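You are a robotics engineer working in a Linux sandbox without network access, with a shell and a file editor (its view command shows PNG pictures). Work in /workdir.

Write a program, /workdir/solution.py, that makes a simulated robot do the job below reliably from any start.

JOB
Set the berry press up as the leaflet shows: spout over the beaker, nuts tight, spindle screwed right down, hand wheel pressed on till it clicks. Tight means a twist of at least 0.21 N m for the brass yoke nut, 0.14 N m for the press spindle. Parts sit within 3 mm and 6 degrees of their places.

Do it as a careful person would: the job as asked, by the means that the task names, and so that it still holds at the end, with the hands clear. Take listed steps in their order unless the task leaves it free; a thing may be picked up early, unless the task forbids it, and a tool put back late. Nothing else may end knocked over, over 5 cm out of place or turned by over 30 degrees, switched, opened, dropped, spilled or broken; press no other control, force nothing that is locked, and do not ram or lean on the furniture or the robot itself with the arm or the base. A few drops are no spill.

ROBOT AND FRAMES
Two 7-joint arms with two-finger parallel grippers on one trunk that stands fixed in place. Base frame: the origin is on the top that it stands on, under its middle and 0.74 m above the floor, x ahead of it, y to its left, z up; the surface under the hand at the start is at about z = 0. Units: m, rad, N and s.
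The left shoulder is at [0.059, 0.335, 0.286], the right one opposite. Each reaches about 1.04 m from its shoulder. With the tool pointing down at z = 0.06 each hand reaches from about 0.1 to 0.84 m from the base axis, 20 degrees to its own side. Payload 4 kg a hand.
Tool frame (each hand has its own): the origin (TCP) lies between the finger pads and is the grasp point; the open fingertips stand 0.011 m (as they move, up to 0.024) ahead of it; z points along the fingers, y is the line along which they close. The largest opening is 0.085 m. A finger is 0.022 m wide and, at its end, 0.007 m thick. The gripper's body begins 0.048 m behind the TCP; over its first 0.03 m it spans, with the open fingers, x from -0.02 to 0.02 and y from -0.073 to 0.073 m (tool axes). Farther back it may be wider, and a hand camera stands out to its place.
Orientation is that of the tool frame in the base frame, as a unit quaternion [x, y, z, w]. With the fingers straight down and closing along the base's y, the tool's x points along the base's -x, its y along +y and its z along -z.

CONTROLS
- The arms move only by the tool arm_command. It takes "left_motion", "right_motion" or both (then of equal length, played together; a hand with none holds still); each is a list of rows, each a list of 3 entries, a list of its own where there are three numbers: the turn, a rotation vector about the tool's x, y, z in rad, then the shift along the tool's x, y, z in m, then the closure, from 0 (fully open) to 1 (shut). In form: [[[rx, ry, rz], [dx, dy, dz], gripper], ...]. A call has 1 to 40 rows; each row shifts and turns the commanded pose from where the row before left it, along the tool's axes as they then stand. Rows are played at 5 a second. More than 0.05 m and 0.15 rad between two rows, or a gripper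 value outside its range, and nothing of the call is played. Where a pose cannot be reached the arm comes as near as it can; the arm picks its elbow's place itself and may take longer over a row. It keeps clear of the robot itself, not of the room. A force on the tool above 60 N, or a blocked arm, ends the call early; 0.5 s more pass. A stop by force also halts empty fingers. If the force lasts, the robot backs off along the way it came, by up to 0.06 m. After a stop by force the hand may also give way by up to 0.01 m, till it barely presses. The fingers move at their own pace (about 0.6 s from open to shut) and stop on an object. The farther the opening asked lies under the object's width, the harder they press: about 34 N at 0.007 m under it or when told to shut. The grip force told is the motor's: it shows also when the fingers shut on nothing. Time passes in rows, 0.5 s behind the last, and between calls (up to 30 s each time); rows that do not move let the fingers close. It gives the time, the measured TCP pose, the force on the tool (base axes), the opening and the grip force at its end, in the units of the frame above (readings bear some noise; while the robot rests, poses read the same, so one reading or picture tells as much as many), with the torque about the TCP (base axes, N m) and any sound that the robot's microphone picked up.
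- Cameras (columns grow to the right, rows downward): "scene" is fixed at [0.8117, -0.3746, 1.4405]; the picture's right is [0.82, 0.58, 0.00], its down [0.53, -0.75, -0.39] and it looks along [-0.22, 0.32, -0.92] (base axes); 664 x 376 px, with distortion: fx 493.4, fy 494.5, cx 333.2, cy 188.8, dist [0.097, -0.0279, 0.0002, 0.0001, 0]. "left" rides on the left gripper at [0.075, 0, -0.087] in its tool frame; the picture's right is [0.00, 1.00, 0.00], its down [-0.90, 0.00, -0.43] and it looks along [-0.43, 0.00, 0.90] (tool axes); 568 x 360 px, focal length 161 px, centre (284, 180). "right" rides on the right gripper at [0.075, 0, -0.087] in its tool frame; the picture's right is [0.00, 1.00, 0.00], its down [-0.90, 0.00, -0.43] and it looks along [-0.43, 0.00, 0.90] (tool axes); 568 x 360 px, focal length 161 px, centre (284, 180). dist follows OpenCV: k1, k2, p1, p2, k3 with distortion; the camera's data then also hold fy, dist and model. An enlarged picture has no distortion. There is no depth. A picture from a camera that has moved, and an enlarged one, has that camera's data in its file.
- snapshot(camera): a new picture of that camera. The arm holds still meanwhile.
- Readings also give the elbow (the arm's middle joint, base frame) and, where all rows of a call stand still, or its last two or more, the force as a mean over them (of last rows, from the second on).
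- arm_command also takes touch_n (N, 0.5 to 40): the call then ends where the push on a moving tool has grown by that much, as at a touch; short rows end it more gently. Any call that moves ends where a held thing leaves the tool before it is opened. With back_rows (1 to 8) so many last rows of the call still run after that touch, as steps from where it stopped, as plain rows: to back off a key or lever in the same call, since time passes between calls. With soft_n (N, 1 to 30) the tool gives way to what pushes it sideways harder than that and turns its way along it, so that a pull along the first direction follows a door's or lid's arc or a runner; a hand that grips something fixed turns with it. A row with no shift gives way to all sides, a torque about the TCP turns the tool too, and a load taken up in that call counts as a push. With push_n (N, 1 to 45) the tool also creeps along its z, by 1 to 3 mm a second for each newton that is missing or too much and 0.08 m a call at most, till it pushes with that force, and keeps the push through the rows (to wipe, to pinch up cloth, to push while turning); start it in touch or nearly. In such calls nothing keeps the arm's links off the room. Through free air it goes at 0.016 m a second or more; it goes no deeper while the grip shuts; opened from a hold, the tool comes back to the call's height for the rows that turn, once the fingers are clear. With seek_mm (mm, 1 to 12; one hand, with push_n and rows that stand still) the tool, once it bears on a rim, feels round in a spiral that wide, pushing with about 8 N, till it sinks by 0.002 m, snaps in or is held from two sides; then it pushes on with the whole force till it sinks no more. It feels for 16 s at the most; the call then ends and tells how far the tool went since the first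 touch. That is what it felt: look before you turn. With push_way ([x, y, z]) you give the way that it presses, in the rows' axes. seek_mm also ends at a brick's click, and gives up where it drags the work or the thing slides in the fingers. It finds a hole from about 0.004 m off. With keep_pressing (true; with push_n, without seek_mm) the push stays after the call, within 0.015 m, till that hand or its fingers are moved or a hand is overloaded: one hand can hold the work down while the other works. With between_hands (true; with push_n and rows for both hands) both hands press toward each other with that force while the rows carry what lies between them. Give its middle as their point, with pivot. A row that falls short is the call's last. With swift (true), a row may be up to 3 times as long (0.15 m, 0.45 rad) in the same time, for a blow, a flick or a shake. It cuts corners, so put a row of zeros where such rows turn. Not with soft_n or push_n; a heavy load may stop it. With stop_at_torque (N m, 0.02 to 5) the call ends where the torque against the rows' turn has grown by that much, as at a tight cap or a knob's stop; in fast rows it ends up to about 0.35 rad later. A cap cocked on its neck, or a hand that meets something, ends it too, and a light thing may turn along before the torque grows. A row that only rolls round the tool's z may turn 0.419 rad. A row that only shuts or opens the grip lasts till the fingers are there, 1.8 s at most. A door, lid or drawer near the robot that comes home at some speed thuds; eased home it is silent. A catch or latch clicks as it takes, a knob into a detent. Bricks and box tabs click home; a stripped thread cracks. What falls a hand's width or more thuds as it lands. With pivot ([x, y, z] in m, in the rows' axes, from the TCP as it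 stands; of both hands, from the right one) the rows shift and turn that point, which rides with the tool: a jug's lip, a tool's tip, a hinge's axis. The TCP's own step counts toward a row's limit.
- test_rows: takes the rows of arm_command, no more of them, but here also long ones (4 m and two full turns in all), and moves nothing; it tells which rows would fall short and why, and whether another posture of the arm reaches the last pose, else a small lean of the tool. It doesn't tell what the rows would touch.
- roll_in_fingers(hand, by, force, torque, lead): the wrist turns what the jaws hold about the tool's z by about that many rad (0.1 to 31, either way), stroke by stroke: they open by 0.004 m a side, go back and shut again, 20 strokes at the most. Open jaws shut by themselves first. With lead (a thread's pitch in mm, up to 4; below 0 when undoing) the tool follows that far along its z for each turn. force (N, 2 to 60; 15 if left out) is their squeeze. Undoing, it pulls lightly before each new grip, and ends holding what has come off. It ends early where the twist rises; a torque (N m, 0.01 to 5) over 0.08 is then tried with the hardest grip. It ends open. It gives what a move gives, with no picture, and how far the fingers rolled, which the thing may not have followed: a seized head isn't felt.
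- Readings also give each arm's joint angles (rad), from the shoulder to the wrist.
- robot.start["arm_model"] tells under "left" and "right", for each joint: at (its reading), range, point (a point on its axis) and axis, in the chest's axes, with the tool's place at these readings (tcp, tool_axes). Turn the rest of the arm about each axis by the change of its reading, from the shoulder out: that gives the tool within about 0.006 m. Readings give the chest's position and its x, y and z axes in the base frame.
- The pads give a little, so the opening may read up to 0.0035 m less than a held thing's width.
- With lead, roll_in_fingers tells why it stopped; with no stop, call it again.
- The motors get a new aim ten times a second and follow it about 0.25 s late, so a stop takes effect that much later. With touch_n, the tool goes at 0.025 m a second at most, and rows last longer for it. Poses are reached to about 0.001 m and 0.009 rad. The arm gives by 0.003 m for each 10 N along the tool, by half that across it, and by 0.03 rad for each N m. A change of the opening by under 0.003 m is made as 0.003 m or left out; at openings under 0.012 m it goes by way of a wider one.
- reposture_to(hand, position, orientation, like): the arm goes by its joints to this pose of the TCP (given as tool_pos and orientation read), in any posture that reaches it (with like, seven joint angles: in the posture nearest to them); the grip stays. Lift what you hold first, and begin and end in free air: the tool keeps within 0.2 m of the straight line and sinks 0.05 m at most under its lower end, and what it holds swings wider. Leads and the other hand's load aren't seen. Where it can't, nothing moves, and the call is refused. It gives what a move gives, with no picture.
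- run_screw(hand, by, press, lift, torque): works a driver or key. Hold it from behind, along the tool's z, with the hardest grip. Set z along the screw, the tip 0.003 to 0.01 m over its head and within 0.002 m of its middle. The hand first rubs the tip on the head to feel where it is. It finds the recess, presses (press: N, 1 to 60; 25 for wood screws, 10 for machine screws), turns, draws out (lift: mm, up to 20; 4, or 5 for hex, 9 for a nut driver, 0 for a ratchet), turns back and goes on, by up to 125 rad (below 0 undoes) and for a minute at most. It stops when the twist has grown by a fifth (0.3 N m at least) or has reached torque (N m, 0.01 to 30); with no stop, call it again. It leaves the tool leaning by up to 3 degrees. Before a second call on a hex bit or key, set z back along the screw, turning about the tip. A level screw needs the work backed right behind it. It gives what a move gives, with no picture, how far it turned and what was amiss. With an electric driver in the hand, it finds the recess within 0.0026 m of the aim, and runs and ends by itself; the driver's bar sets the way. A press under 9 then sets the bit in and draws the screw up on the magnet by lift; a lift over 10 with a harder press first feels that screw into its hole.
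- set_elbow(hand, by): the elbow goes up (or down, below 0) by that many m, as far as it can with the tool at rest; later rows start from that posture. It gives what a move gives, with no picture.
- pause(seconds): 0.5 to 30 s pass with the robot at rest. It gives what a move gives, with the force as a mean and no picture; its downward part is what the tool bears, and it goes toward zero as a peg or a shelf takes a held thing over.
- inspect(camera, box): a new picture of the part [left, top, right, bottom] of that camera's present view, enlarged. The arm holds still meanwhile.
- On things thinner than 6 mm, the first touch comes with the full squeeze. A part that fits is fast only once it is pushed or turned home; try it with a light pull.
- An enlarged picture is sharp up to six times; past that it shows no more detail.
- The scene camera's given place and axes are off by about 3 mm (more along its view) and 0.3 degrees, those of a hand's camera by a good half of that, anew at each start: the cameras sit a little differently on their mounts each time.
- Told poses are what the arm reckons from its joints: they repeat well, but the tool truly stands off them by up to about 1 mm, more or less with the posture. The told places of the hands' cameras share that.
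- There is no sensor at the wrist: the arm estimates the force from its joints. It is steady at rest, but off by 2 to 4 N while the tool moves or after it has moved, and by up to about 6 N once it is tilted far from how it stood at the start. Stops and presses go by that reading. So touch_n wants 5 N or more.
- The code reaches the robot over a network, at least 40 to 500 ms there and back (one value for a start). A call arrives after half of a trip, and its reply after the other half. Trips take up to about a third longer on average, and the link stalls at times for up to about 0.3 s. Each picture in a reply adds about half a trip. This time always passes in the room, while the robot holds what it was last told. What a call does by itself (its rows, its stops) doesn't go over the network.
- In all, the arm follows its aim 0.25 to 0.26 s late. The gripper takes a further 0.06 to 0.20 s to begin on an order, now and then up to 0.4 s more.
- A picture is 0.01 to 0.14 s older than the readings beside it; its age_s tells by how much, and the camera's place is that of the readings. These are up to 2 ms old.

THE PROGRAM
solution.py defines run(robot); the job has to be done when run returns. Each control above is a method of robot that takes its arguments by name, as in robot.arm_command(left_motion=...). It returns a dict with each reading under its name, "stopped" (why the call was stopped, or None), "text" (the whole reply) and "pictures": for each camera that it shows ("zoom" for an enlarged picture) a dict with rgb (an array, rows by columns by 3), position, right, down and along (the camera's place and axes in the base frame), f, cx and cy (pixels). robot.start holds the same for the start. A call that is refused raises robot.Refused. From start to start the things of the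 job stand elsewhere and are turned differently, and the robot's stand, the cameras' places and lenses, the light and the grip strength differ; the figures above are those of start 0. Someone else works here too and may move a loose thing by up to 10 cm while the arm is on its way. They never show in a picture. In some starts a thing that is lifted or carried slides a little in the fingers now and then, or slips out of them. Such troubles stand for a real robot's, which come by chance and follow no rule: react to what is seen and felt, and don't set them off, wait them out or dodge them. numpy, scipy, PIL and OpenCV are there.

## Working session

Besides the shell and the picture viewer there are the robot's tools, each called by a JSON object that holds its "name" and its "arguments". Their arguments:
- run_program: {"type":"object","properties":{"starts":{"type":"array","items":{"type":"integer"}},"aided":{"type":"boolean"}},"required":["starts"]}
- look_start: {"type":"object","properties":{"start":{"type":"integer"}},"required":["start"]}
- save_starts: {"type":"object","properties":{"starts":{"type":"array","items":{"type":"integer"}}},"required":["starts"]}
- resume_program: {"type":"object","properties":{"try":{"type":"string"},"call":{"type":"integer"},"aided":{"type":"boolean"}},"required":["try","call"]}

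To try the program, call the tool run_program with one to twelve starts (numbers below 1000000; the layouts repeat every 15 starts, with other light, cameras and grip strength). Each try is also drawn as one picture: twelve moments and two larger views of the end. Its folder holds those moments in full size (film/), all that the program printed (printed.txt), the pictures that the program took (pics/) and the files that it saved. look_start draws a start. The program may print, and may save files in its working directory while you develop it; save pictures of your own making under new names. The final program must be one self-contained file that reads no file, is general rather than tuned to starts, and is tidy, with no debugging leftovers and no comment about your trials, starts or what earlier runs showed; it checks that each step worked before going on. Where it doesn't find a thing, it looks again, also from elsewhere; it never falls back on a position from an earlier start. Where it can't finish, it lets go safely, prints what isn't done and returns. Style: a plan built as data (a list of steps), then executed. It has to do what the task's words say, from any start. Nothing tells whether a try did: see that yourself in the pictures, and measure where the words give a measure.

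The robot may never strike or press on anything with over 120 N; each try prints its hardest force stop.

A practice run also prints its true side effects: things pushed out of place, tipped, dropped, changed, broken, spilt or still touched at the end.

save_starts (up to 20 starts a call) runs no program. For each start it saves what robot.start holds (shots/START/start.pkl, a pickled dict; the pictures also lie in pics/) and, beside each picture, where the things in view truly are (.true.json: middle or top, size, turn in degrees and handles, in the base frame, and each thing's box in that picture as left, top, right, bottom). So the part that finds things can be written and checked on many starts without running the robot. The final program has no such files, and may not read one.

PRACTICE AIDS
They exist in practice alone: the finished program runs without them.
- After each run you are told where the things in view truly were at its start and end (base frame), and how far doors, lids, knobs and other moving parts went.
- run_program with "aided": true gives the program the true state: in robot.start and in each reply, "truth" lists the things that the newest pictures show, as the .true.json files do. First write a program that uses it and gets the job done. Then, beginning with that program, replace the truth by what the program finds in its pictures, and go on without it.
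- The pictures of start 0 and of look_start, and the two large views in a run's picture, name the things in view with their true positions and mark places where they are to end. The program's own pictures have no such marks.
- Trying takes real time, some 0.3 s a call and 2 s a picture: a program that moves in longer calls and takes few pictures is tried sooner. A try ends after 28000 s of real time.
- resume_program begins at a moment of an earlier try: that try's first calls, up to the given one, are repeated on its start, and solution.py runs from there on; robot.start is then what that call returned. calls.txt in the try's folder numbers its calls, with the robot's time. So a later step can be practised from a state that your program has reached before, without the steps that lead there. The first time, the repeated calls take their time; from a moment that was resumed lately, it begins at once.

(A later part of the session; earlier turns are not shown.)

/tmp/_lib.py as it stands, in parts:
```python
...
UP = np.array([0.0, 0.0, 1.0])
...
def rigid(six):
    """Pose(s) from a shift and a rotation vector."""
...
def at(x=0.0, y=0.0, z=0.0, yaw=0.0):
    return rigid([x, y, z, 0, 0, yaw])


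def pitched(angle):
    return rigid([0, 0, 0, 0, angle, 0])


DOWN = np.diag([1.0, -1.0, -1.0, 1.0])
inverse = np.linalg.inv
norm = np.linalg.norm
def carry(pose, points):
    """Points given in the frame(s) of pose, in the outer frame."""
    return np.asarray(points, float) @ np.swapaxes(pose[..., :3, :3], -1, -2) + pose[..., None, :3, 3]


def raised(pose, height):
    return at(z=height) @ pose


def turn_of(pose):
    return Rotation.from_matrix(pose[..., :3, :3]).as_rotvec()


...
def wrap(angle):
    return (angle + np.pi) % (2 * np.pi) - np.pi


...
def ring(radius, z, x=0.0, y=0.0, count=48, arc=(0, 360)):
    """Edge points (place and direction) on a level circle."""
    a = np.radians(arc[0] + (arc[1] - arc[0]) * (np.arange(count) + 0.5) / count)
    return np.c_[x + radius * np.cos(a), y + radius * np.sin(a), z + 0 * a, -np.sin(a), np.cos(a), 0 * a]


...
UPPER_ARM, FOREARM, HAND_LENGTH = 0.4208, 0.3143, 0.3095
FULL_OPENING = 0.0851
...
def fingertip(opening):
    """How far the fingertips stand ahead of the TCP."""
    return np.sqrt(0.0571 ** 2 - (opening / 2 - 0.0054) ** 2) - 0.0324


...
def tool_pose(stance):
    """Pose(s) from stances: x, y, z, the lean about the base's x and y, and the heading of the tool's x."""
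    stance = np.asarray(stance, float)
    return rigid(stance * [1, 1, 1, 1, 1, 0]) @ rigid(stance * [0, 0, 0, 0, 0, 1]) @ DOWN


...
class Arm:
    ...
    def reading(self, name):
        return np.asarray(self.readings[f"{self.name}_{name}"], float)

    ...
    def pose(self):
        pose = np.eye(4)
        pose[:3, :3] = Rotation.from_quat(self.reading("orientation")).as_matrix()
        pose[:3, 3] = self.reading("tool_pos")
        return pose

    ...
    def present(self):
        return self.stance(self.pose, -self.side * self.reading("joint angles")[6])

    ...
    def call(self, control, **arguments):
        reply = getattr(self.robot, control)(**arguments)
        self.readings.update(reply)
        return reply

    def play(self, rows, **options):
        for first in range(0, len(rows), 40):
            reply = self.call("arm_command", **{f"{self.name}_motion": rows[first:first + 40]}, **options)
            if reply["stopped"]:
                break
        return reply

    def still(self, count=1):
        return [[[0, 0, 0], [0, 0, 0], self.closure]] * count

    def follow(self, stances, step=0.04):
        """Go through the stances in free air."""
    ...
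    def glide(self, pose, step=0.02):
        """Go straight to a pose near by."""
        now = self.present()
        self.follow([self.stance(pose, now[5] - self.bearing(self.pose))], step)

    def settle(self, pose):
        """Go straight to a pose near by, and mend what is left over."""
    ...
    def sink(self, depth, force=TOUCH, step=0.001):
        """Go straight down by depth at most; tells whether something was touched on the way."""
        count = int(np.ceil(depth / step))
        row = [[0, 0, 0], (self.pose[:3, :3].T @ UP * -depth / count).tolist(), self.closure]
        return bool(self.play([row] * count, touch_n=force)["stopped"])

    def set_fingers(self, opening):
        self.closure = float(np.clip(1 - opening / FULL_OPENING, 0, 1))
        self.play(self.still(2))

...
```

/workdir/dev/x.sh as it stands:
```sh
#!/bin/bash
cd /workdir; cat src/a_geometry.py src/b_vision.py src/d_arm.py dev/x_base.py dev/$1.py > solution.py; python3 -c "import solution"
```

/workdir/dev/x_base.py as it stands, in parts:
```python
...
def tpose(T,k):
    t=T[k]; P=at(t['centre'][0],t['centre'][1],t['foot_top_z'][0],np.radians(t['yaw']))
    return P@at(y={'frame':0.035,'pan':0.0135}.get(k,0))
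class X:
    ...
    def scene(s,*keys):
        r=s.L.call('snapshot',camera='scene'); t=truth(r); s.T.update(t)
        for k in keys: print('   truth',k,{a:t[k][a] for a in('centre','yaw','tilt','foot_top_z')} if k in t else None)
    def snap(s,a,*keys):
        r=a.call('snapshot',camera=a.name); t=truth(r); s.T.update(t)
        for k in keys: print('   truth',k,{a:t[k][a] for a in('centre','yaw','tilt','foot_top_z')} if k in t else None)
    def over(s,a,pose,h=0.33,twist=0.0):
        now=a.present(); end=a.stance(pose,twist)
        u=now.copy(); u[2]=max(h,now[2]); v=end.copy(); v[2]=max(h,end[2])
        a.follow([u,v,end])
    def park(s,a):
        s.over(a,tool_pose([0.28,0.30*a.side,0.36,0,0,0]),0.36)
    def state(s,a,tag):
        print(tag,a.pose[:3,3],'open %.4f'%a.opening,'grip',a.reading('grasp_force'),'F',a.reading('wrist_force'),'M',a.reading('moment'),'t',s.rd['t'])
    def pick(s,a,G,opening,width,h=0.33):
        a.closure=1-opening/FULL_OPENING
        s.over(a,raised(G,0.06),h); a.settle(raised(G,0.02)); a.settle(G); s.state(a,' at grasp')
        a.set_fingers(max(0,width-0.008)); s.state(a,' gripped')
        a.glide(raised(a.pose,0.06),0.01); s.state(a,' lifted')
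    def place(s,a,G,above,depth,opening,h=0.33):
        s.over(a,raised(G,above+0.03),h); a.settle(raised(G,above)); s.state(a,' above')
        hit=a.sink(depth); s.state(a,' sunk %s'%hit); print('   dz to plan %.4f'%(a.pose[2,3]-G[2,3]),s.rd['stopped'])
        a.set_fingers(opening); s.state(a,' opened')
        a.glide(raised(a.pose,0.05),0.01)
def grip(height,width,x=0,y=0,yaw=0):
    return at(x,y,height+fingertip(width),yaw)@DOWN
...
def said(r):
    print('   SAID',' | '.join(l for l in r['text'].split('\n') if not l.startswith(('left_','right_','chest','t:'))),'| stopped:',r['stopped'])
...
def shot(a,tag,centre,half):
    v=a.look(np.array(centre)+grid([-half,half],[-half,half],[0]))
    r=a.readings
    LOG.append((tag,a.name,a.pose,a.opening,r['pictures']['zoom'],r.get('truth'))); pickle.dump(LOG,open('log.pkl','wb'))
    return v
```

View /tmp/m.png

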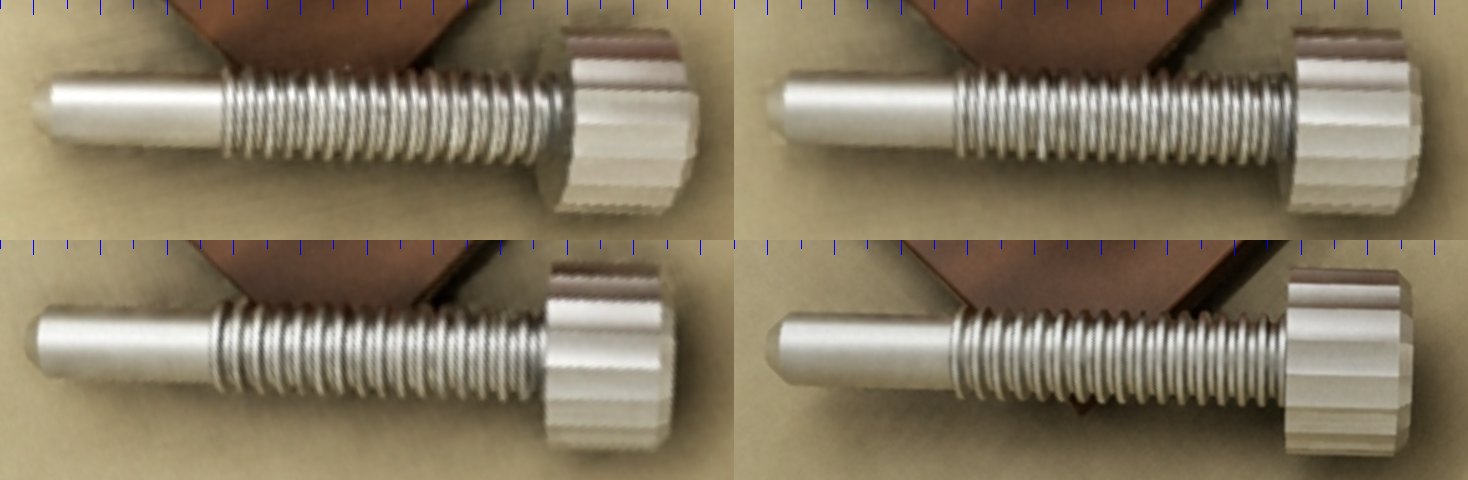

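```bash
cd /workdir; tail -1 runs/015_start4/calls.txt; cat >> dev/x_base.py <<'E'
def swivel(a):
    P=a.pose; w=P[:3,3]-HAND_LENGTH*P[:3,2]-a.shoulder; u=w/norm(w); e=a.reading('elbow')-a.shoulder
    o=UP-u[2]*u; o/=norm(o); n=np.cross(o,u)
    return round(float(np.degrees(np.arctan2(e@n,e@o))),1)
E
cat > dev/x7.py <<'E'
def run(robot):
    x=X(robot); L,R=x.L,x.R
    x.scene(); F=tpose(x.T,'frame')
    print('swivel',swivel(L),swivel(R)); r=R.call('set_elbow',hand='right',by=0.3); said(r); print(swivel(R),r['t'],R.pose[:3,3])
    S=at(.4547,-.2974,.0155,np.radians(43.6))@pitched(np.pi/2)
    c=carry(S,[[0,0,.058]])[0]
    G=at(c[0],c[1],0,np.radians(43.6))@grip(.0110,.014)
    x.pick(R,G,0.028,0.014); print(swivel(R)); x.snap(R,'spindle'); shot(R,'spindle held',carry(R.pose,[[0,0,.02]])[0],0.06)
    H=at(.44,-.50,0,np.radians(-30+180+50-180-180))@grip(.008,.014)
    H=at(.44,-.48,0,np.radians(150))@grip(.008,.014)
    x.over(R,raised(H,.08),.12,twist=2.0); x.place(R,H,0.008,0.02,0.03,h=.05); print(swivel(R)); x.snap(R,'spindle'); R.call('pause',seconds=2); x.snap(R,'spindle')
    x.over(R,tool_pose([.40,-.48,.15,0,0,0]),.15); shot(R,'spindle',[.44,-.48,.01],.07);print(swivel(R))
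E
dev/x.sh x7
```

```text
223 816.8 s snapshot
```

{"name": "resume_program", "arguments": {"try": "015_start4", "call": 223, "aided": true}}

```text
start 4: the program crashed; ended at 840 s after 14 calls; force stops 0; side effects: berry spindle is still touched; picture: runs/016_start4/film.png
truly, at the start (base frame, m): berry press frame middle [0.427, -0.058, 0.116], turned -101.0 degrees; juice beaker middle [0.205, -0.002, 0.028], turned -65.0 degrees; juice pan middle [0.354, 0.276, 0.016], turned -102.0 degrees; currant basket middle [0.189, -0.197, 0.038], turned -137.0 degrees; press plate middle [0.212, -0.347, 0.014], turned -143.0 degrees; pressure block middle [0.393, -0.366, 0.015], turned -90.0 degrees; press yoke middle [0.603, 0.257, 0.011], turned 117.0 degrees; brass yoke nut middle [0.289, 0.041, 0.009], turned 95.0 degrees; brass yoke nut middle [0.443, 0.122, 0.009], turned -39.0 degrees; press spindle middle [0.488, -0.263, 0.015], turned -44.0 degrees; black hand wheel middle [0.534, -0.4, 0.014], turned -83.0 degrees; spindle holder middle [0.45, -0.23, 0.02], turned -90.0 degrees; press leaflet middle [0.669, -0.093, 0.133], turned -88.0 degrees
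truly, at the end (base frame, m): berry press frame middle [0.427, -0.058, 0.116], turned -101.0 degrees; juice beaker middle [0.375, -0.048, 0.042], turned 70.0 degrees; juice pan middle [0.448, -0.062, 0.094], turned -102.0 degrees; currant basket middle [0.46, -0.065, 0.127], turned 176.0 degrees; press plate middle [0.46, -0.066, 0.153], turned -171.0 degrees; pressure block middle [0.46, -0.065, 0.166], turned -56.0 degrees; press yoke middle [0.461, -0.065, 0.211], turned 79.0 degrees; brass yoke nut middle [0.476, 0.012, 0.224], turned -143.0 degrees; brass yoke nut middle [0.447, -0.141, 0.224], turned -73.0 degrees; press spindle middle [0.456, -0.453, 0.1], turned 46.0 degrees; black hand wheel middle [0.534, -0.4, 0.014], turned -83.0 degrees; spindle holder middle [0.45, -0.23, 0.02], turned -90.0 degrees; press leaflet middle [0.669, -0.093, 0.133], turned -88.0 degrees
swivel 4.9 -31.6
   SAID right hand out of reach, approached as far as the arm can: row 1 | stopped: None
-16.5 818.8 [ 0.2806 -0.3005  0.3604]
 at grasp [ 0.4969 -0.2574  0.0355] open 0.0283 grip 0.0 F [ 0.1 -0.1  0.4] M [ 0.   -0.12 -0.11] t 831.4
 gripped [ 0.4969 -0.2576  0.0356] open 0.0131 grip 19.6 F [0.3 0.6 0.2] M [-0.05 -0.01 -0.07] t 832.9
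 lifted [ 0.4966 -0.2566  0.0951] open 0.0131 grip 20.1 F [-1.  -0.8 -1.4] M [-0.03 -0.28 -0.02] t 835.3
31.6
   truth spindle {'centre': [0.489, -0.264, 0.074], 'yaw': -43.0, 'tilt': 91, 'foot_top_z': [0.056, 0.092]}
Traceback (most recent call last):
  File "solution.py", line 548, in run
    x.over(R,raised(H,.08),.12,twist=2.0); x.place(R,H,0.008,0.02,0.03,h=.05); print(swivel(R)); x.snap(R,'spindle'); R.call('pause',seconds=2); x.snap(R,'spindle')
    ~~~~~~^^^^^^^^^^^^^^^^^^^^^^^^^^^^^^^
  File "solution.py", line 507, in over
    a.follow([u,v,end])
    ~~~~~~~~^^^^^^^^^^^
  File "solution.py", line 435, in follow
    raise Trouble(f"the {self.name} arm fell short")
<run_path>.Trouble: the right arm fell short
```

```bash
cd /workdir
cat > dev/x8.py <<'E'
def run(robot):
    x=X(robot); L,R=x.L,x.R
    D=[]
    def rec(a,tag): D.append((tag,a.name,a.pose,a.reading('joint angles'),a.reading('elbow'),x.rd['t'])); print(tag,swivel(a),a.reading('joint angles'),x.rd['t'],end=' | ' if len(D)%2 else '\n')
    a=R; rec(a,'start')
    def go(st,tag): a.follow([np.array(st,float)]); rec(a,tag)
    s=a.present(); print(s)
    s[2]=.38; go(s,'up')
    a.play(a.still(10)); rec(a,'still')
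    for h in np.linspace(s[5],0,4)[1:]: s[5]=h; go(s,'yaw')
    a.play(a.still(10)); rec(a,'still')
    for p in ([.55,-.33],[.35,-.45],[.35,-.1],[.45,-.2]): s[:2]=p; go(s,'move')
    for h in (1.2,2.4,1.2,0,-1.2,0): s[5]=h; go(s,'yaw')
    for l in ([.6,0],[0,0],[0,-.6],[0,0]): s[3:5]=l; go(s,'lean')
    r=a.call('set_elbow',hand=a.name,by=0.1); rec(a,'elbow'); said(r)
    r=a.call('set_elbow',hand=a.name,by=0.1); rec(a,'elbow'); said(r)
    pickle.dump((D,robot.start['arm_model'],robot.start['chest position'],robot.start['chest axes']),open('log.pkl','wb'))
E
dev/x.sh x8
```

```text
(no output)
```

{"name": "run_program", "arguments": {"starts": [0], "aided": true}}

```text
start 0: the program ran to its end; ended at 53 s after 22 calls; force stops 0; side effects: none; picture: runs/017_start0/film.png
truly, at the start (base frame, m): berry press frame middle [0.516, -0.018, 0.116], turned -1.0 degrees; juice beaker middle [0.255, -0.109, 0.028], turned -170.0 degrees; juice pan middle [0.214, 0.044, 0.016], turned -167.0 degrees; currant basket middle [0.486, -0.195, 0.038], turned 44.0 degrees; press plate middle [0.645, -0.179, 0.014], turned -62.0 degrees; pressure block middle [0.535, 0.131, 0.015], turned -34.0 degrees; press yoke middle [0.2, 0.251, 0.011], turned 5.0 degrees; brass yoke nut middle [0.361, -0.004, 0.009], turned -129.0 degrees; brass yoke nut middle [0.437, 0.119, 0.009], turned -179.0 degrees; press spindle middle [0.72, 0.145, 0.011], turned -117.0 degrees; black hand wheel middle [0.929, 0.08, 0.014], turned -128.0 degrees; press leaflet middle [0.548, 0.319, 0.133], turned 0.0 degrees; spindle holder middle [0.744, 0.039, 0.02], turned 1.0 degrees
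truly, at the end (base frame, m): berry press frame middle [0.516, -0.018, 0.116], turned -1.0 degrees; juice beaker middle [0.255, -0.109, 0.028], turned -170.0 degrees; juice pan middle [0.214, 0.044, 0.016], turned -167.0 degrees; currant basket middle [0.486, -0.195, 0.038], turned 44.0 degrees; press plate middle [0.645, -0.179, 0.014], turned -62.0 degrees; pressure block middle [0.535, 0.131, 0.015], turned -34.0 degrees; press yoke middle [0.2, 0.251, 0.011], turned 5.0 degrees; brass yoke nut middle [0.361, -0.004, 0.009], turned -129.0 degrees; brass yoke nut middle [0.437, 0.119, 0.009], turned -179.0 degrees; press spindle middle [0.72, 0.145, 0.011], turned -117.0 degrees; black hand wheel middle [0.929, 0.08, 0.014], turned -128.0 degrees; press leaflet middle [0.548, 0.319, 0.133], turned 0.0 degrees; spindle holder middle [0.744, 0.039, 0.02], turned 1.0 degrees
start -18.7 [-0.162  0.349 -0.796  1.602  0.257  1.3    2.463] 0.0 | [ 0.4294 -0.1657  0.2906  0.     -0.      3.1356]
up -18.8 [-0.157  0.305 -0.812  1.358  0.22   1.571  2.505] 1.8
still -18.8 [-0.157  0.305 -0.812  1.358  0.22   1.571  2.505] 4.3 | yaw -13.3 [-0.023  0.267 -0.602  1.363  0.15   1.559  1.527] 7.1
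yaw -9.4 [ 0.105  0.243 -0.419  1.367  0.101  1.553  0.525] 9.8 | yaw -6.1 [ 0.216  0.23  -0.258  1.37   0.054  1.552 -0.466] 12.6
still -6.0 [ 0.216  0.23  -0.258  1.37   0.054  1.552 -0.464] 15.2 | move -6.3 [-0.079  0.44  -0.136  1.065  0.061  1.644 -0.044] 17.5
move -1.2 [-0.4   -0.002 -0.005  1.63   0.     1.511  0.394] 19.9 | move -8.7 [ 0.216  0.169 -0.552  1.463  0.093  1.536 -0.768] 22.9
move -11.6 [-0.042  0.272 -0.494  1.344  0.12   1.559 -0.438] 24.8 | yaw -16.1 [-0.175  0.298 -0.693  1.342  0.183  1.564  0.709] 27.8
yaw -25.8 [-0.318  0.377 -0.979  1.325  0.312  1.607  1.78 ] 30.7 | yaw -16.1 [-0.173  0.295 -0.695  1.346  0.19   1.564  0.698] 33.7
yaw -10.6 [-0.016  0.264 -0.457  1.344  0.113  1.56  -0.429] 36.6 | yaw -7.0 [ 0.101  0.246 -0.291  1.351  0.068  1.552 -1.587] 39.6
yaw -10.5 [-0.012  0.265 -0.461  1.344  0.12   1.56  -0.435] 42.6 | lean -9.2 [-0.499  0.232 -0.483  1.562 -0.499  1.407  0.112] 44.7
lean -11.6 [-0.031  0.274 -0.49   1.337  0.129  1.566 -0.44 ] 46.9 | lean 6.1 [-0.07  -0.141 -0.513  1.906  0.253  0.831 -0.579] 49.1
lean -10.7 [-0.03   0.265 -0.469  1.346  0.112  1.555 -0.426] 51.2 | elbow -10.7 [-0.03   0.265 -0.471  1.346  0.112  1.555 -0.426] 52.1
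   SAID right hand out of reach, approached as far as the arm can: row 1 | stopped: None
elbow -10.7 [-0.03   0.265 -0.471  1.346  0.112  1.555 -0.426] 53.0 |    SAID right hand out of reach, approached as far as the arm can: row 1 | stopped: None
```

```bash
cd /workdir; python3 - <<'E'
import pickle,numpy as np
D,M,cp,ca=pickle.load(open('runs/017_start0/log.pkl','rb'))
print(M['right'],cp,ca)
E
```

```text
{'at': [-0.16214, 0.34907, -0.79657, 1.60169, 0.25656, 1.30044, 2.46249], 'range': [[-3.05433, 3.05433], [-2.19911, 2.19911], [-3.05433, 3.05433], [0.03491, 2.53073], [-3.05433, 3.05433], [-2.04204, 2.04204], [-3.05433, 3.05433]], 'point': [[0.06, -0.33, -0.1283], [0.0591, -0.3353, 0.0], [0.1291, -0.3532, 0.1977], [0.1966, -0.3597, 0.397], [0.3501, -0.2294, 0.3427], [0.4297, -0.1656, 0.3143], [0.4295, -0.1656, 0.1468]], 'axis': [[0.0, 0.0, 1.0], [0.1615, 0.9869, 0.0], [-0.3375, 0.0552, -0.9397], [-0.5501, 0.7985, 0.2445], [-0.7531, -0.6009, 0.268], [-0.6237, 0.7817, 0.0001], [0.0008, 0.0005, 1.0]], 'slides': [False, False, False, False, False, False, False], 'tcp': [0.4294, -0.1657, 0.0048], 'tool_axes': [[-1.0, 0.0056, 0.0008], [0.0056, 1.0, -0.0005], [-0.0008, -0.0005, -1.0]]} [-0.0, 0.0, 0.2858] [[1.0, -0.0004, 0.0], [0.0004, 1.0, 0.0], [0.0, 0.0, 1.0]]
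```

```bash
cd /workdir; cat > /tmp/t.py <<'E'
exec(open('/workdir/dev/lib.py').read())
D,M,cp,ca=pickle.load(open('/workdir/runs/017_start0/log.pkl','rb'))
m=M['right']; chest=np.eye(4); chest[:3,:3]=np.array(ca).T; chest[:3,3]=cp
pts=carry(chest,m['point']); ax=np.array(m['axis'])@chest[:3,:3].T; ax/=norm(ax,axis=1)[:,None]
home=D[0][2]
def fk(q):
    T=np.eye(4); P=[];A=[]
    for p,a,d in zip(pts,ax,q-np.array(m['at'])):
        P.append(carry(T,[p])[0]); A.append(T[:3,:3]@a)
        T=T@at(*p)@rigid([0,0,0,*(a*d)])@at(*-p)
    return T@home,np.array(P),np.array(A)
for d in D[::4]: print(fk(d[3])[0][:3,3]-d[2][:3,3],fk(d[3])[1][3]-d[4])
def track(q,P0,P1,W):
    n=12; w=turn_of(P1@inverse(P0))
    for i in range(1,n+1):
        G=rigid([0,0,0,*(w*i/n)])@P0; G[:3,3]=P0[:3,3]+(P1[:3,3]-P0[:3,3])*i/n
        for it in range(2):
            T,P,A=fk(q); J=np.vstack([np.cross(A,T[:3,3]-P).T,A.T]); e=np.r_[G[:3,3]-T[:3,3],turn_of(G@inverse(T))]
            q=q+W*(J.T@np.linalg.solve(J*W@J.T+1e-6*np.eye(6),e))
    return q
for a,b in zip(D,D[1:]):
    q=track(a[3],a[2],b[2],np.ones(7)); print(b[0],q-b[3],fk(q)[1][3]-b[4])
E
python3 /tmp/t.py
```

```text
[ 0.0001 -0.0002 -0.0001] [ 0.0004  0.     -0.0001]
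[-0.0001 -0.0002 -0.0002] [-0.0005  0.0004 -0.0002]
[-0.0003 -0.0003 -0.0001] [-0.0001  0.0006 -0.0002]
[-0.0003 -0.     -0.0003] [-0.0003  0.0003  0.    ]
[-0.0006 -0.0001 -0.0001] [ 0.0003 -0.0005 -0.0001]
[ 0.0001 -0.0011  0.0002] [ 0.     -0.0004 -0.0003]
up [ 0.0008  0.0018 -0.0002 -0.0009  0.0009 -0.     -0.0013] [-0.0001 -0.0004  0.0003]
still [ 0.0008  0.0016  0.0004 -0.0001  0.0007 -0.0008 -0.0009] [-0.0002 -0.0004  0.0003]
yaw [-0.0031  0.0008 -0.0051 -0.0005  0.0008 -0.0009 -0.    ] [ 0.0004 -0.0004 -0.0004]
yaw [-0.0054  0.0003 -0.008  -0.0001  0.0021 -0.0007 -0.0019] [-0.0004 -0.0001 -0.0002]
yaw [-0.0045 -0.0002 -0.0067  0.0011  0.0002 -0.0027 -0.0004] [ 0.0003 -0.0007  0.    ]
still [-0.0002 -0.0004 -0.0009  0.001  -0.0011 -0.0026  0.0011] [ 0.0001 -0.0003  0.    ]
move [-0.0034 -0.0003 -0.0072 -0.0012  0.0014 -0.0007 -0.0025] [ 0.0002 -0.0001  0.0003]
move [-0.0119 -0.0005 -0.0108  0.0001 -0.0023 -0.0011  0.0006] [-0.0005  0.0008 -0.0002]
move [-0.0203  0.0043 -0.0302 -0.0015  0.0065 -0.0004 -0.0081] [ 0.0017 -0.0008  0.0001]
move [ 0.0346 -0.0062  0.0482  0.0013 -0.0119 -0.0023  0.0121] [-0.0025  0.0042  0.0006]
yaw [-0.014   0.0031 -0.0232 -0.0001  0.0075 -0.0002 -0.0079] [ 0.0011 -0.0025  0.0001]
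yaw [ 0.0143 -0.0068  0.0281 -0.0023 -0.0125 -0.0014  0.0133] [-0.0019  0.0032  0.001 ]
yaw [-0.0079  0.0027 -0.0157 -0.0016  0.0053  0.0002 -0.0074] [ 0.0009 -0.0013 -0.0007]
yaw [-0.0122  0.0026 -0.0191 -0.0001  0.0053 -0.0002 -0.0052] [ 0.0007 -0.0012 -0.0005]
yaw [ 0.0179 -0.0012  0.0227  0.     -0.0051 -0.0015  0.0058] [-0.0011  0.0013  0.0006]
yaw [-0.0144  0.0026 -0.0216 -0.0009  0.0074 -0.0007 -0.0054] [ 0.0012 -0.0021 -0.0004]
lean [ 0.0349 -0.0039  0.0462  0.001  -0.0137  0.0045  0.0118] [-0.0001  0.0033  0.0005]
lean [-0.0087  0.0025 -0.0126 -0.0015  0.0029  0.0001 -0.0035] [ 0.0004 -0.0006 -0.0005]
lean [-0.0007 -0.0015 -0.0007  0.0018 -0.0027 -0.0027  0.0018] [-0.0001  0.0003 -0.0003]
lean [-0.0066  0.0013 -0.0123  0.0005  0.0028 -0.0013 -0.0032] [ 0.0004 -0.0012 -0.0004]
elbow [ 0.0012 -0.      0.001   0.0005 -0.0005 -0.0013 -0.    ] [ 0.     -0.0003 -0.0003]
elbow [ 0.0004  0.0001 -0.0002  0.0004 -0.0001 -0.0013 -0.0004] [ 0.0001 -0.0004 -0.0003]
```

```bash
cd /workdir
cat > dev/x9.py <<'E'
def facing(eye,radius,z,half=70,count=7):
    mid=np.degrees(np.arctan2(eye[1],eye[0])); return ring(radius,z,count=count,arc=(mid-half,mid+half))
def run(robot):
    x=X(robot); L,R=x.L,x.R
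    x.scene(); F=tpose(x.T,'frame')
    S=at(.4547,-.2974,.0155,np.radians(43.6))@pitched(np.pi/2)
    c=carry(S,[[0,0,.058]])[0]
    G=at(c[0],c[1],0,np.radians(43.6))@grip(.0110,.014)
    x.pick(R,G,0.028,0.0); shot(R,'spindle held',carry(R.pose,[[0,0,.02]])[0],0.06)
    H=at(.44,-.48,0,np.radians(-141))@grip(.008,.014)
    x.over(R,raised(H,.08),.12,twist=-2.0); x.place(R,H,0.008,0.02,0.03,h=.05); x.snap(R,'spindle'); R.call('pause',seconds=2); x.snap(R,'spindle')
    x.over(R,tool_pose([.38,-.48,.15,0,0,0]),.15); shot(R,'spindle',[.44,-.48,.01],.07)
    t=x.T['spindle']; h=np.radians(-141)
    cands=[np.radians(t['yaw']+k*90) for k in range(4)]; h=min(cands,key=lambda a:abs(wrap(a-h))); print('head dir',np.degrees(h))
    S=at(*t['centre'],h)@pitched(np.radians(t['tilt']))@at(z=-.048)@at(yaw=np.pi)
    rel=at(z=.086)@pitched(np.pi/4)@DOWN@at(x=.004,z=-(fingertip(.028)-.007))
    G=S@rel; print(G)
    x.pick(R,G,0.045,0.0,h=.15); x.snap(R,'spindle'); shot(R,'spindle held',carry(R.pose@inverse(rel),[[0,0,.048]])[0],0.07)
    H=at(*F[:2,3],.222,np.radians(154))@rel
    x.over(R,raised(H,.04),.37,twist=1.6); x.snap(R,'spindle'); shot(R,'spindle held',carry(R.pose@inverse(rel),[[0,0,.03]])[0],0.07)
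    R.settle(raised(H,.008)); x.snap(R,'spindle'); shot(R,'spindle held',carry(R.pose@inverse(rel),[[0,0,.03]])[0],0.07); print(R.reading('joint angles'),swivel(R))
E
dev/x.sh x9
```

```text
(no output)
```

{"name": "resume_program", "arguments": {"try": "015_start4", "call": 223, "aided": true}}

```text
start 4: the program ran to its end; ended at 897 s after 49 calls; force stops 0; side effects: berry spindle is still touched; picture: runs/018_start4/film.png
truly, at the start (base frame, m): berry press frame middle [0.427, -0.058, 0.116], turned -101.0 degrees; juice beaker middle [0.205, -0.002, 0.028], turned -65.0 degrees; juice pan middle [0.354, 0.276, 0.016], turned -102.0 degrees; currant basket middle [0.189, -0.197, 0.038], turned -137.0 degrees; press plate middle [0.212, -0.347, 0.014], turned -143.0 degrees; pressure block middle [0.393, -0.366, 0.015], turned -90.0 degrees; press yoke middle [0.603, 0.257, 0.011], turned 117.0 degrees; brass yoke nut middle [0.289, 0.041, 0.009], turned 95.0 degrees; brass yoke nut middle [0.443, 0.122, 0.009], turned -39.0 degrees; press spindle middle [0.488, -0.263, 0.015], turned -44.0 degrees; black hand wheel middle [0.534, -0.4, 0.014], turned -83.0 degrees; spindle holder middle [0.45, -0.23, 0.02], turned -90.0 degrees; press leaflet middle [0.669, -0.093, 0.133], turned -88.0 degrees
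truly, at the end (base frame, m): berry press frame middle [0.427, -0.058, 0.116], turned -101.0 degrees; juice beaker middle [0.375, -0.048, 0.042], turned 70.0 degrees; juice pan middle [0.448, -0.062, 0.094], turned -102.0 degrees; currant basket middle [0.46, -0.065, 0.127], turned 176.0 degrees; press plate middle [0.46, -0.066, 0.153], turned -171.0 degrees; pressure block middle [0.46, -0.065, 0.166], turned -56.0 degrees; press yoke middle [0.461, -0.065, 0.211], turned 79.0 degrees; brass yoke nut middle [0.476, 0.012, 0.224], turned -143.0 degrees; brass yoke nut middle [0.447, -0.141, 0.224], turned -73.0 degrees; press spindle middle [0.462, -0.066, 0.277], turned -149.0 degrees; black hand wheel middle [0.534, -0.4, 0.014], turned -83.0 degrees; press leaflet middle [0.669, -0.093, 0.133], turned -88.0 degrees; spindle holder middle [0.45, -0.23, 0.02], turned -90.0 degrees
 at grasp [ 0.4968 -0.2574  0.0357] open 0.0283 grip 0.0 F [-1.2 -0.6  0.6] M [ 0.16 -0.11  0.  ] t 831.2
 gripped [ 0.497  -0.2582  0.0358] open 0.0131 grip 33.0 F [-1.1 -1.   0.5] M [ 0.16 -0.04 -0.05] t 832.6
 lifted [ 0.4973 -0.2581  0.0958] open 0.0131 grip 32.8 F [-0.9 -0.3 -1.2] M [ 0.   -0.06 -0.08] t 835.0
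 above [ 0.4403 -0.4793  0.0412] open 0.0131 grip 32.4 F [-0.4 -0.5 -0.2] M [ 0.27 -0.1  -0.2 ] t 849.9
 sunk True [ 0.4406 -0.4792  0.0358] open 0.0131 grip 33.0 F [-0.3 -1.1  2. ] M [ 0.2  -0.15 -0.01] t 852.3
   dz to plan 0.0031 stopped in row 9 (right hand): the force on the tool changed by as much as was asked; the commanded pose now lies on the row's line, as far along as the tool got
 opened [ 0.4405 -0.4792  0.0357] open 0.0297 grip 0.0 F [-0.5 -1.3  1.8] M [ 0.24 -0.18 -0.01] t 853.7
   truth spindle {'centre': [0.446, -0.467, 0.011], 'yaw': 119.0, 'tilt': 84, 'foot_top_z': [-0.014, 0.036]}
   truth spindle {'centre': [0.446, -0.467, 0.011], 'yaw': 119.0, 'tilt': 84, 'foot_top_z': [-0.014, 0.036]}
head dir 209.0
[[ 0.6797  0.4848  0.5504  0.4063]
 [ 0.3768 -0.8746  0.3051 -0.489 ]
 [ 0.6293 -0.     -0.7771  0.0307]
 [ 0.      0.      0.      1.    ]]
 at grasp [ 0.4063 -0.489   0.0306] open 0.0449 grip 0.1 F [-0.9 -0.8  2. ] M [-0.2   0.02  0.09] t 879.2
 gripped [ 0.4057 -0.4887  0.0306] open 0.0276 grip 32.5 F [-0.1 -0.5  2.5] M [-0.14  0.03  0.13] t 880.6
 lifted [ 0.4065 -0.4894  0.09  ] open 0.0276 grip 32.8 F [-1.6  0.9  0.5] M [-0.3  -0.23 -0.2 ] t 883.0
   truth spindle {'centre': [0.446, -0.466, 0.07], 'yaw': 116.0, 'tilt': 84, 'foot_top_z': [0.045, 0.094]}
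   truth spindle {'centre': [0.461, -0.065, 0.31], 'yaw': -149.0, 'tilt': 1, 'foot_top_z': [0.262, 0.358]}
   truth spindle {'centre': [0.462, -0.066, 0.277], 'yaw': -149.0, 'tilt': 1, 'foot_top_z': [0.229, 0.326]}
[-1.7   -0.363 -2.581  1.702  0.674  1.063  1.445] 14.6
```

```bash
cd /workdir; tail -1 runs/018_start4/calls.txt; python3 - <<'E'
import pickle,cv2,numpy as np
L=pickle.load(open('runs/018_start4/log.pkl','rb'))
ims=[l[4]['rgb'][...,::-1] for l in L[:6]]
while len(ims)%2: ims.append(ims[0]*0)
cv2.imwrite('/tmp/m.png',np.vstack([np.hstack(ims[k:k+2]) for k in range(0,len(ims),2)]))
E
```

```text
272 896.6 s inspect
```

View /tmp/m.png

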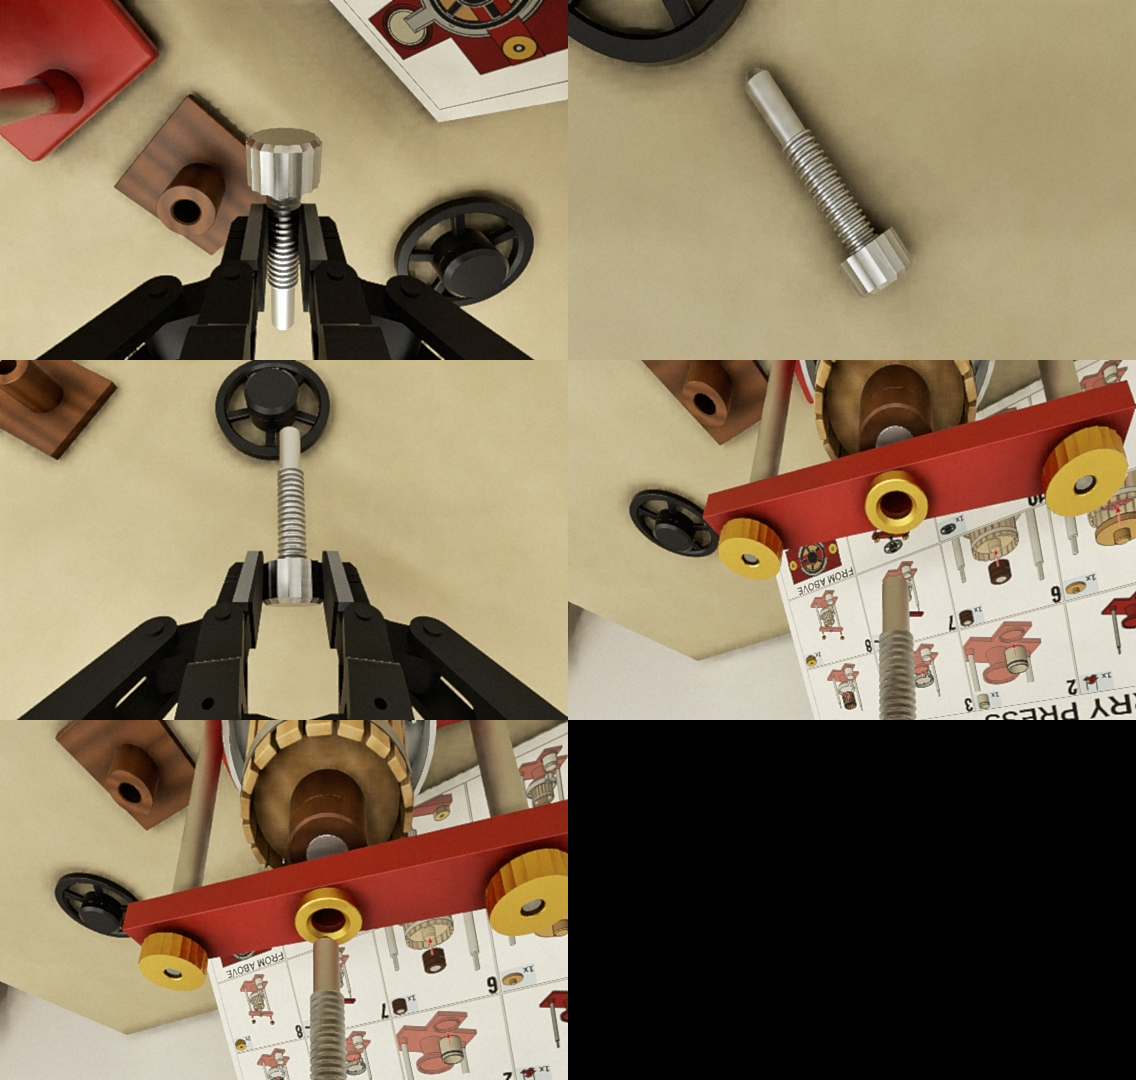

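```bash
cd /workdir; cat > dev/x10.py <<'E'
def run(robot):
    x=X(robot); L,R=x.L,x.R
    F=at(.461,-.065,0,np.radians(-101))
    hit=R.sink(0.05,step=0.002); x.state(R,'sunk %s'%hit); x.snap(R,'spindle'); shot(R,'spindle in',[*F[:2,3],.25],.06)
    R.set_fingers(0.045); x.snap(R,'spindle'); 
    R.glide(R.pose@at(z=-.05)); x.snap(R,'spindle'); top=x.T['spindle']['foot_top_z'][1]
    R.follow([np.array([.44,-.07,.36,0,0,1.5])]); R.follow([np.array([.461-.07,-.065,.33,0,0,0.0])]); shot(R,'spindle in',[*F[:2,3],.27],.05)
    G=at(*F[:2,3],0,0)@grip(top-.020,.028)
    R.settle(raised(G,.035)); R.settle(G); x.state(R,'at head')
    for by in range(4):
        r=R.call('roll_in_fingers',hand='right',by=31,force=15,lead=3,torque=0.22); said(r); x.state(R,'rolled'); x.snap(R,'spindle','block','plate'); print(R.reading('joint angles'),R.reading('elbow'))
        if r['stopped']: break
    R.closure=1-R.opening/FULL_OPENING
    R.glide(raised(R.pose,0.04));  shot(R,'spindle down',[*F[:2,3],.27],.05)
    print('WHEEL'); P=tpose(x.T,'wheel') if 'wheel' in x.T else at(.534,-.4)
    G=at(*P[:3,3],0)@grip(0.012,0.042)
    x.pick(R,G,0.06,0.0); shot(R,'wheel held',carry(R.pose,[[0,0,.025]])[0],0.06)
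    top=x.T['spindle']['foot_top_z'][1]
    H=at(*F[:2,3],top,0)@grip(0.012,0.042)
    x.over(R,raised(H,.03),.36); shot(R,'wheel held',carry(R.pose,[[0,0,.035]])[0],0.06); R.settle(raised(H,.005))
    hit=R.sink(0.035); x.state(R,'sunk %s'%hit); print(R.pose[2,3]-H[2,3]); x.snap(R,'wheel')
    for f in (10,15,20,25,30,35):
        r=R.play(R.still(8),push_n=f); said(r); x.state(R,'push %d'%f); x.snap(R,'wheel')
        if 'click' in r['text']: break
    R.set_fingers(0.06); R.glide(raised(R.pose,0.04)); shot(R,'wheel on',[*F[:2,3],.27],.06); x.park(R); x.scene('wheel','spindle')
E
dev/x.sh x10
```

```text
(no output)
```

{"name": "resume_program", "arguments": {"try": "018_start4", "call": 272, "aided": true}}

```text
start 4: the program crashed; ended at 1101 s after 58 calls; force stops 0; side effects: none; picture: runs/019_start4/film.png
truly, at the start (base frame, m): berry press frame middle [0.427, -0.058, 0.116], turned -101.0 degrees; juice beaker middle [0.205, -0.002, 0.028], turned -65.0 degrees; juice pan middle [0.354, 0.276, 0.016], turned -102.0 degrees; currant basket middle [0.189, -0.197, 0.038], turned -137.0 degrees; press plate middle [0.212, -0.347, 0.014], turned -143.0 degrees; pressure block middle [0.393, -0.366, 0.015], turned -90.0 degrees; press yoke middle [0.603, 0.257, 0.011], turned 117.0 degrees; brass yoke nut middle [0.289, 0.041, 0.009], turned 95.0 degrees; brass yoke nut middle [0.443, 0.122, 0.009], turned -39.0 degrees; press spindle middle [0.488, -0.263, 0.015], turned -44.0 degrees; black hand wheel middle [0.534, -0.4, 0.014], turned -83.0 degrees; spindle holder middle [0.45, -0.23, 0.02], turned -90.0 degrees; press leaflet middle [0.669, -0.093, 0.133], turned -88.0 degrees
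truly, at the end (base frame, m): berry press frame middle [0.427, -0.058, 0.116], turned -101.0 degrees; juice beaker middle [0.375, -0.048, 0.042], turned 70.0 degrees; juice pan middle [0.448, -0.062, 0.094], turned -102.0 degrees; currant basket middle [0.46, -0.065, 0.127], turned 176.0 degrees; press plate middle [0.46, -0.066, 0.153], turned -171.0 degrees; pressure block middle [0.46, -0.065, 0.166], turned -56.0 degrees; press yoke middle [0.461, -0.065, 0.211], turned 79.0 degrees; brass yoke nut middle [0.476, 0.012, 0.224], turned -143.0 degrees; brass yoke nut middle [0.447, -0.141, 0.224], turned -73.0 degrees; press spindle middle [0.461, -0.065, 0.231], turned -145.0 degrees; black hand wheel middle [0.461, -0.065, 0.276], turned -82.0 degrees; press leaflet middle [0.669, -0.093, 0.133], turned -88.0 degrees; spindle holder middle [0.45, -0.23, 0.02], turned -90.0 degrees
en 0.0416 grip 32.9 F [-2.7 -0.6  8.9] M [-0.01 -0.22 -0.14] t 1085.1
   truth wheel {'centre': [0.461, -0.065, 0.277], 'yaw': -82.0, 'tilt': 0, 'foot_top_z': [0.263, 0.291]}
   SAID right joints allow a turn about the tool's z of: [3.316, -3.491] | stopped: None
push 15 [ 0.4607 -0.0653  0.2976] open 0.0416 grip 33.0 F [-3.7 -0.9 14.4] M [-0.03 -0.14 -0.14] t 1087.5
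   truth wheel {'centre': [0.461, -0.065, 0.277], 'yaw': -82.0, 'tilt': 0, 'foot_top_z': [0.263, 0.291]}
   SAID right joints allow a turn about the tool's z of: [3.316, -3.491] | stopped: None
push 20 [ 0.4608 -0.0654  0.2974] open 0.0416 grip 32.8 F [-4.1 -0.7 18.4] M [-0.05 -0.14 -0.01] t 1089.8
   truth wheel {'centre': [0.461, -0.065, 0.277], 'yaw': -82.0, 'tilt': 0, 'foot_top_z': [0.263, 0.291]}
   SAID right joints allow a turn about the tool's z of: [3.316, -3.491] | heard: snap | stopped: None
push 25 [ 0.4603 -0.0655  0.2962] open 0.0416 grip 32.6 F [-6.5 -2.9 24.2] M [ 0.07 -0.21  0.04] t 1092.2
   truth wheel {'centre': [0.461, -0.065, 0.276], 'yaw': -82.0, 'tilt': 0, 'foot_top_z': [0.262, 0.289]}
   SAID right joints allow a turn about the tool's z of: [3.316, -3.491] | stopped: None
push 30 [ 0.4609 -0.0655  0.2926] open 0.0416 grip 33.3 F [-5.  -1.8 29.4] M [-0.24 -0.24  0.14] t 1094.6
   truth wheel {'centre': [0.461, -0.065, 0.276], 'yaw': -82.0, 'tilt': 0, 'foot_top_z': [0.262, 0.289]}
   SAID right joints allow a turn about the tool's z of: [3.316, -3.491] | stopped: None
push 35 [ 0.4609 -0.0654  0.2925] open 0.0416 grip 32.6 F [-6.1 -1.6 35.1] M [-0.38 -0.25  0.1 ] t 1097.0
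   truth wheel {'centre': [0.461, -0.065, 0.276], 'yaw': -82.0, 'tilt': 0, 'foot_top_z': [0.262, 0.29]}
Traceback (most recent call last):
  File "solution.py", line 562, in run
    R.set_fingers(0.06); R.glide(raised(R.pose,0.04)); shot(R,'wheel on',[*F[:2,3],.27],.06); x.park(R); x.scene('wheel','spindle')
                         ~~~~~~~^^^^^^^^^^^^^^^^^^^^^
  File "solution.py", line 440, in glide
    self.follow([self.stance(pose, now[5] - self.bearing(self.pose))], step)
    ~~~~~~~~~~~^^^^^^^^^^^^^^^^^^^^^^^^^^^^^^^^^^^^^^^^^^^^^^^^^^^^^^^^^^^^^
  File "solution.py", line 435, in follow
    raise Trouble(f"the {self.name} arm fell short")
<run_path>.Trouble: the right arm fell short
```

```bash
cd /workdir; head -22 runs/019_start4/printed.txt | cut -c1-220; python3 - <<'E'
import pickle,cv2,numpy as np
L=pickle.load(open('runs/019_start4/log.pkl','rb'))
ims=[l[4]['rgb'][...,::-1] for l in L[:6]]
while len(ims)%2: ims.append(ims[0]*0)
cv2.imwrite('/tmp/m.png',np.vstack([np.hstack(ims[k:k+2]) for k in range(0,len(ims),2)]))
E
```

```text
sunk True [ 0.4474 -0.0583  0.29  ] open 0.0276 grip 33.2 F [-1.2 -0.5  2. ] M [-0.05 -0.13  0.09] t 901.4
   truth spindle {'centre': [0.461, -0.065, 0.243], 'yaw': -148.0, 'tilt': 0, 'foot_top_z': [0.195, 0.291]}
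   truth spindle {'centre': [0.461, -0.065, 0.243], 'yaw': -149.0, 'tilt': 0, 'foot_top_z': [0.195, 0.291]}
   truth spindle {'centre': [0.461, -0.065, 0.243], 'yaw': -149.0, 'tilt': 0, 'foot_top_z': [0.195, 0.291]}
at head [ 0.4602 -0.0645  0.2947] open 0.0449 grip 0.0 F [-1.6  0.4  1.3] M [-0.19 -0.35 -0.03] t 922.7
   SAID fingers rolled: 15.533 | strokes: 6 | stopped: None
rolled [ 0.4609 -0.0653  0.288 ] open 0.0416 grip 0.1 F [-1.7  0.8  0.8] M [-0.31 -0.37 -0.08] t 985.1
   truth spindle {'centre': [0.461, -0.065, 0.235], 'yaw': 42.0, 'tilt': 0, 'foot_top_z': [0.187, 0.283]}
   truth block {'centre': [0.46, -0.065, 0.166], 'yaw': -56.0, 'tilt': 0, 'foot_top_z': [0.151, 0.181]}
   truth plate {'centre': [0.46, -0.066, 0.153], 'yaw': -171.0, 'tilt': 0, 'foot_top_z': [0.139, 0.167]}
[-1.915 -1.051 -1.267  1.354 -1.093  1.93  -2.672] [0.175 0.02  0.49 ]
   SAID fingers rolled: 9.442 | strokes: 6 | stopped: the twist at the wrist rose to the torque asked for | stopped: the twist at the wrist rose to the torque asked for
rolled [ 0.4609 -0.0653  0.2836] open 0.0416 grip 0.2 F [-1.3  0.2  1.3] M [ 0.06 -0.39 -0.05] t 1046.7
   truth spindle {'centre': [0.461, -0.065, 0.231], 'yaw': -145.0, 'tilt': 0, 'foot_top_z': [0.183, 0.279]}
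   truth block {'centre': [0.46, -0.065, 0.166], 'yaw': -56.0, 'tilt': 0, 'foot_top_z': [0.151, 0.181]}
   truth plate {'centre': [0.46, -0.066, 0.153], 'yaw': -171.0, 'tilt': 0, 'foot_top_z': [0.139, 0.167]}
[-1.901 -0.733 -1.778  1.374 -0.71   1.56   0.075] [ 0.1411 -0.0549  0.5941]
WHEEL
 at grasp [ 0.5332 -0.4001  0.0341] open 0.0596 grip 0.1 F [-0.5  0.6  0.5] M [-0.05 -0.13  0.02] t 1063.1
 gripped [ 0.5333 -0.4001  0.0341] open 0.0416 grip 32.9 F [-0.4  0.9  0.6] M [ 0.   -0.12 -0.04] t 1064.5
 lifted [ 0.5336 -0.3999  0.0948] open 0.0416 grip 32.2 F [-1.8  0.  -1. ] M [ 0.01 -0.43 -0.2 ] t 1067.0
sunk True [ 0.4606 -0.0651  0.298 ] open 0.0416 grip 32.2 F [-1.8 -0.9  1.8] M [ 0.1  -0.17 -0.13] t 1082.7
```

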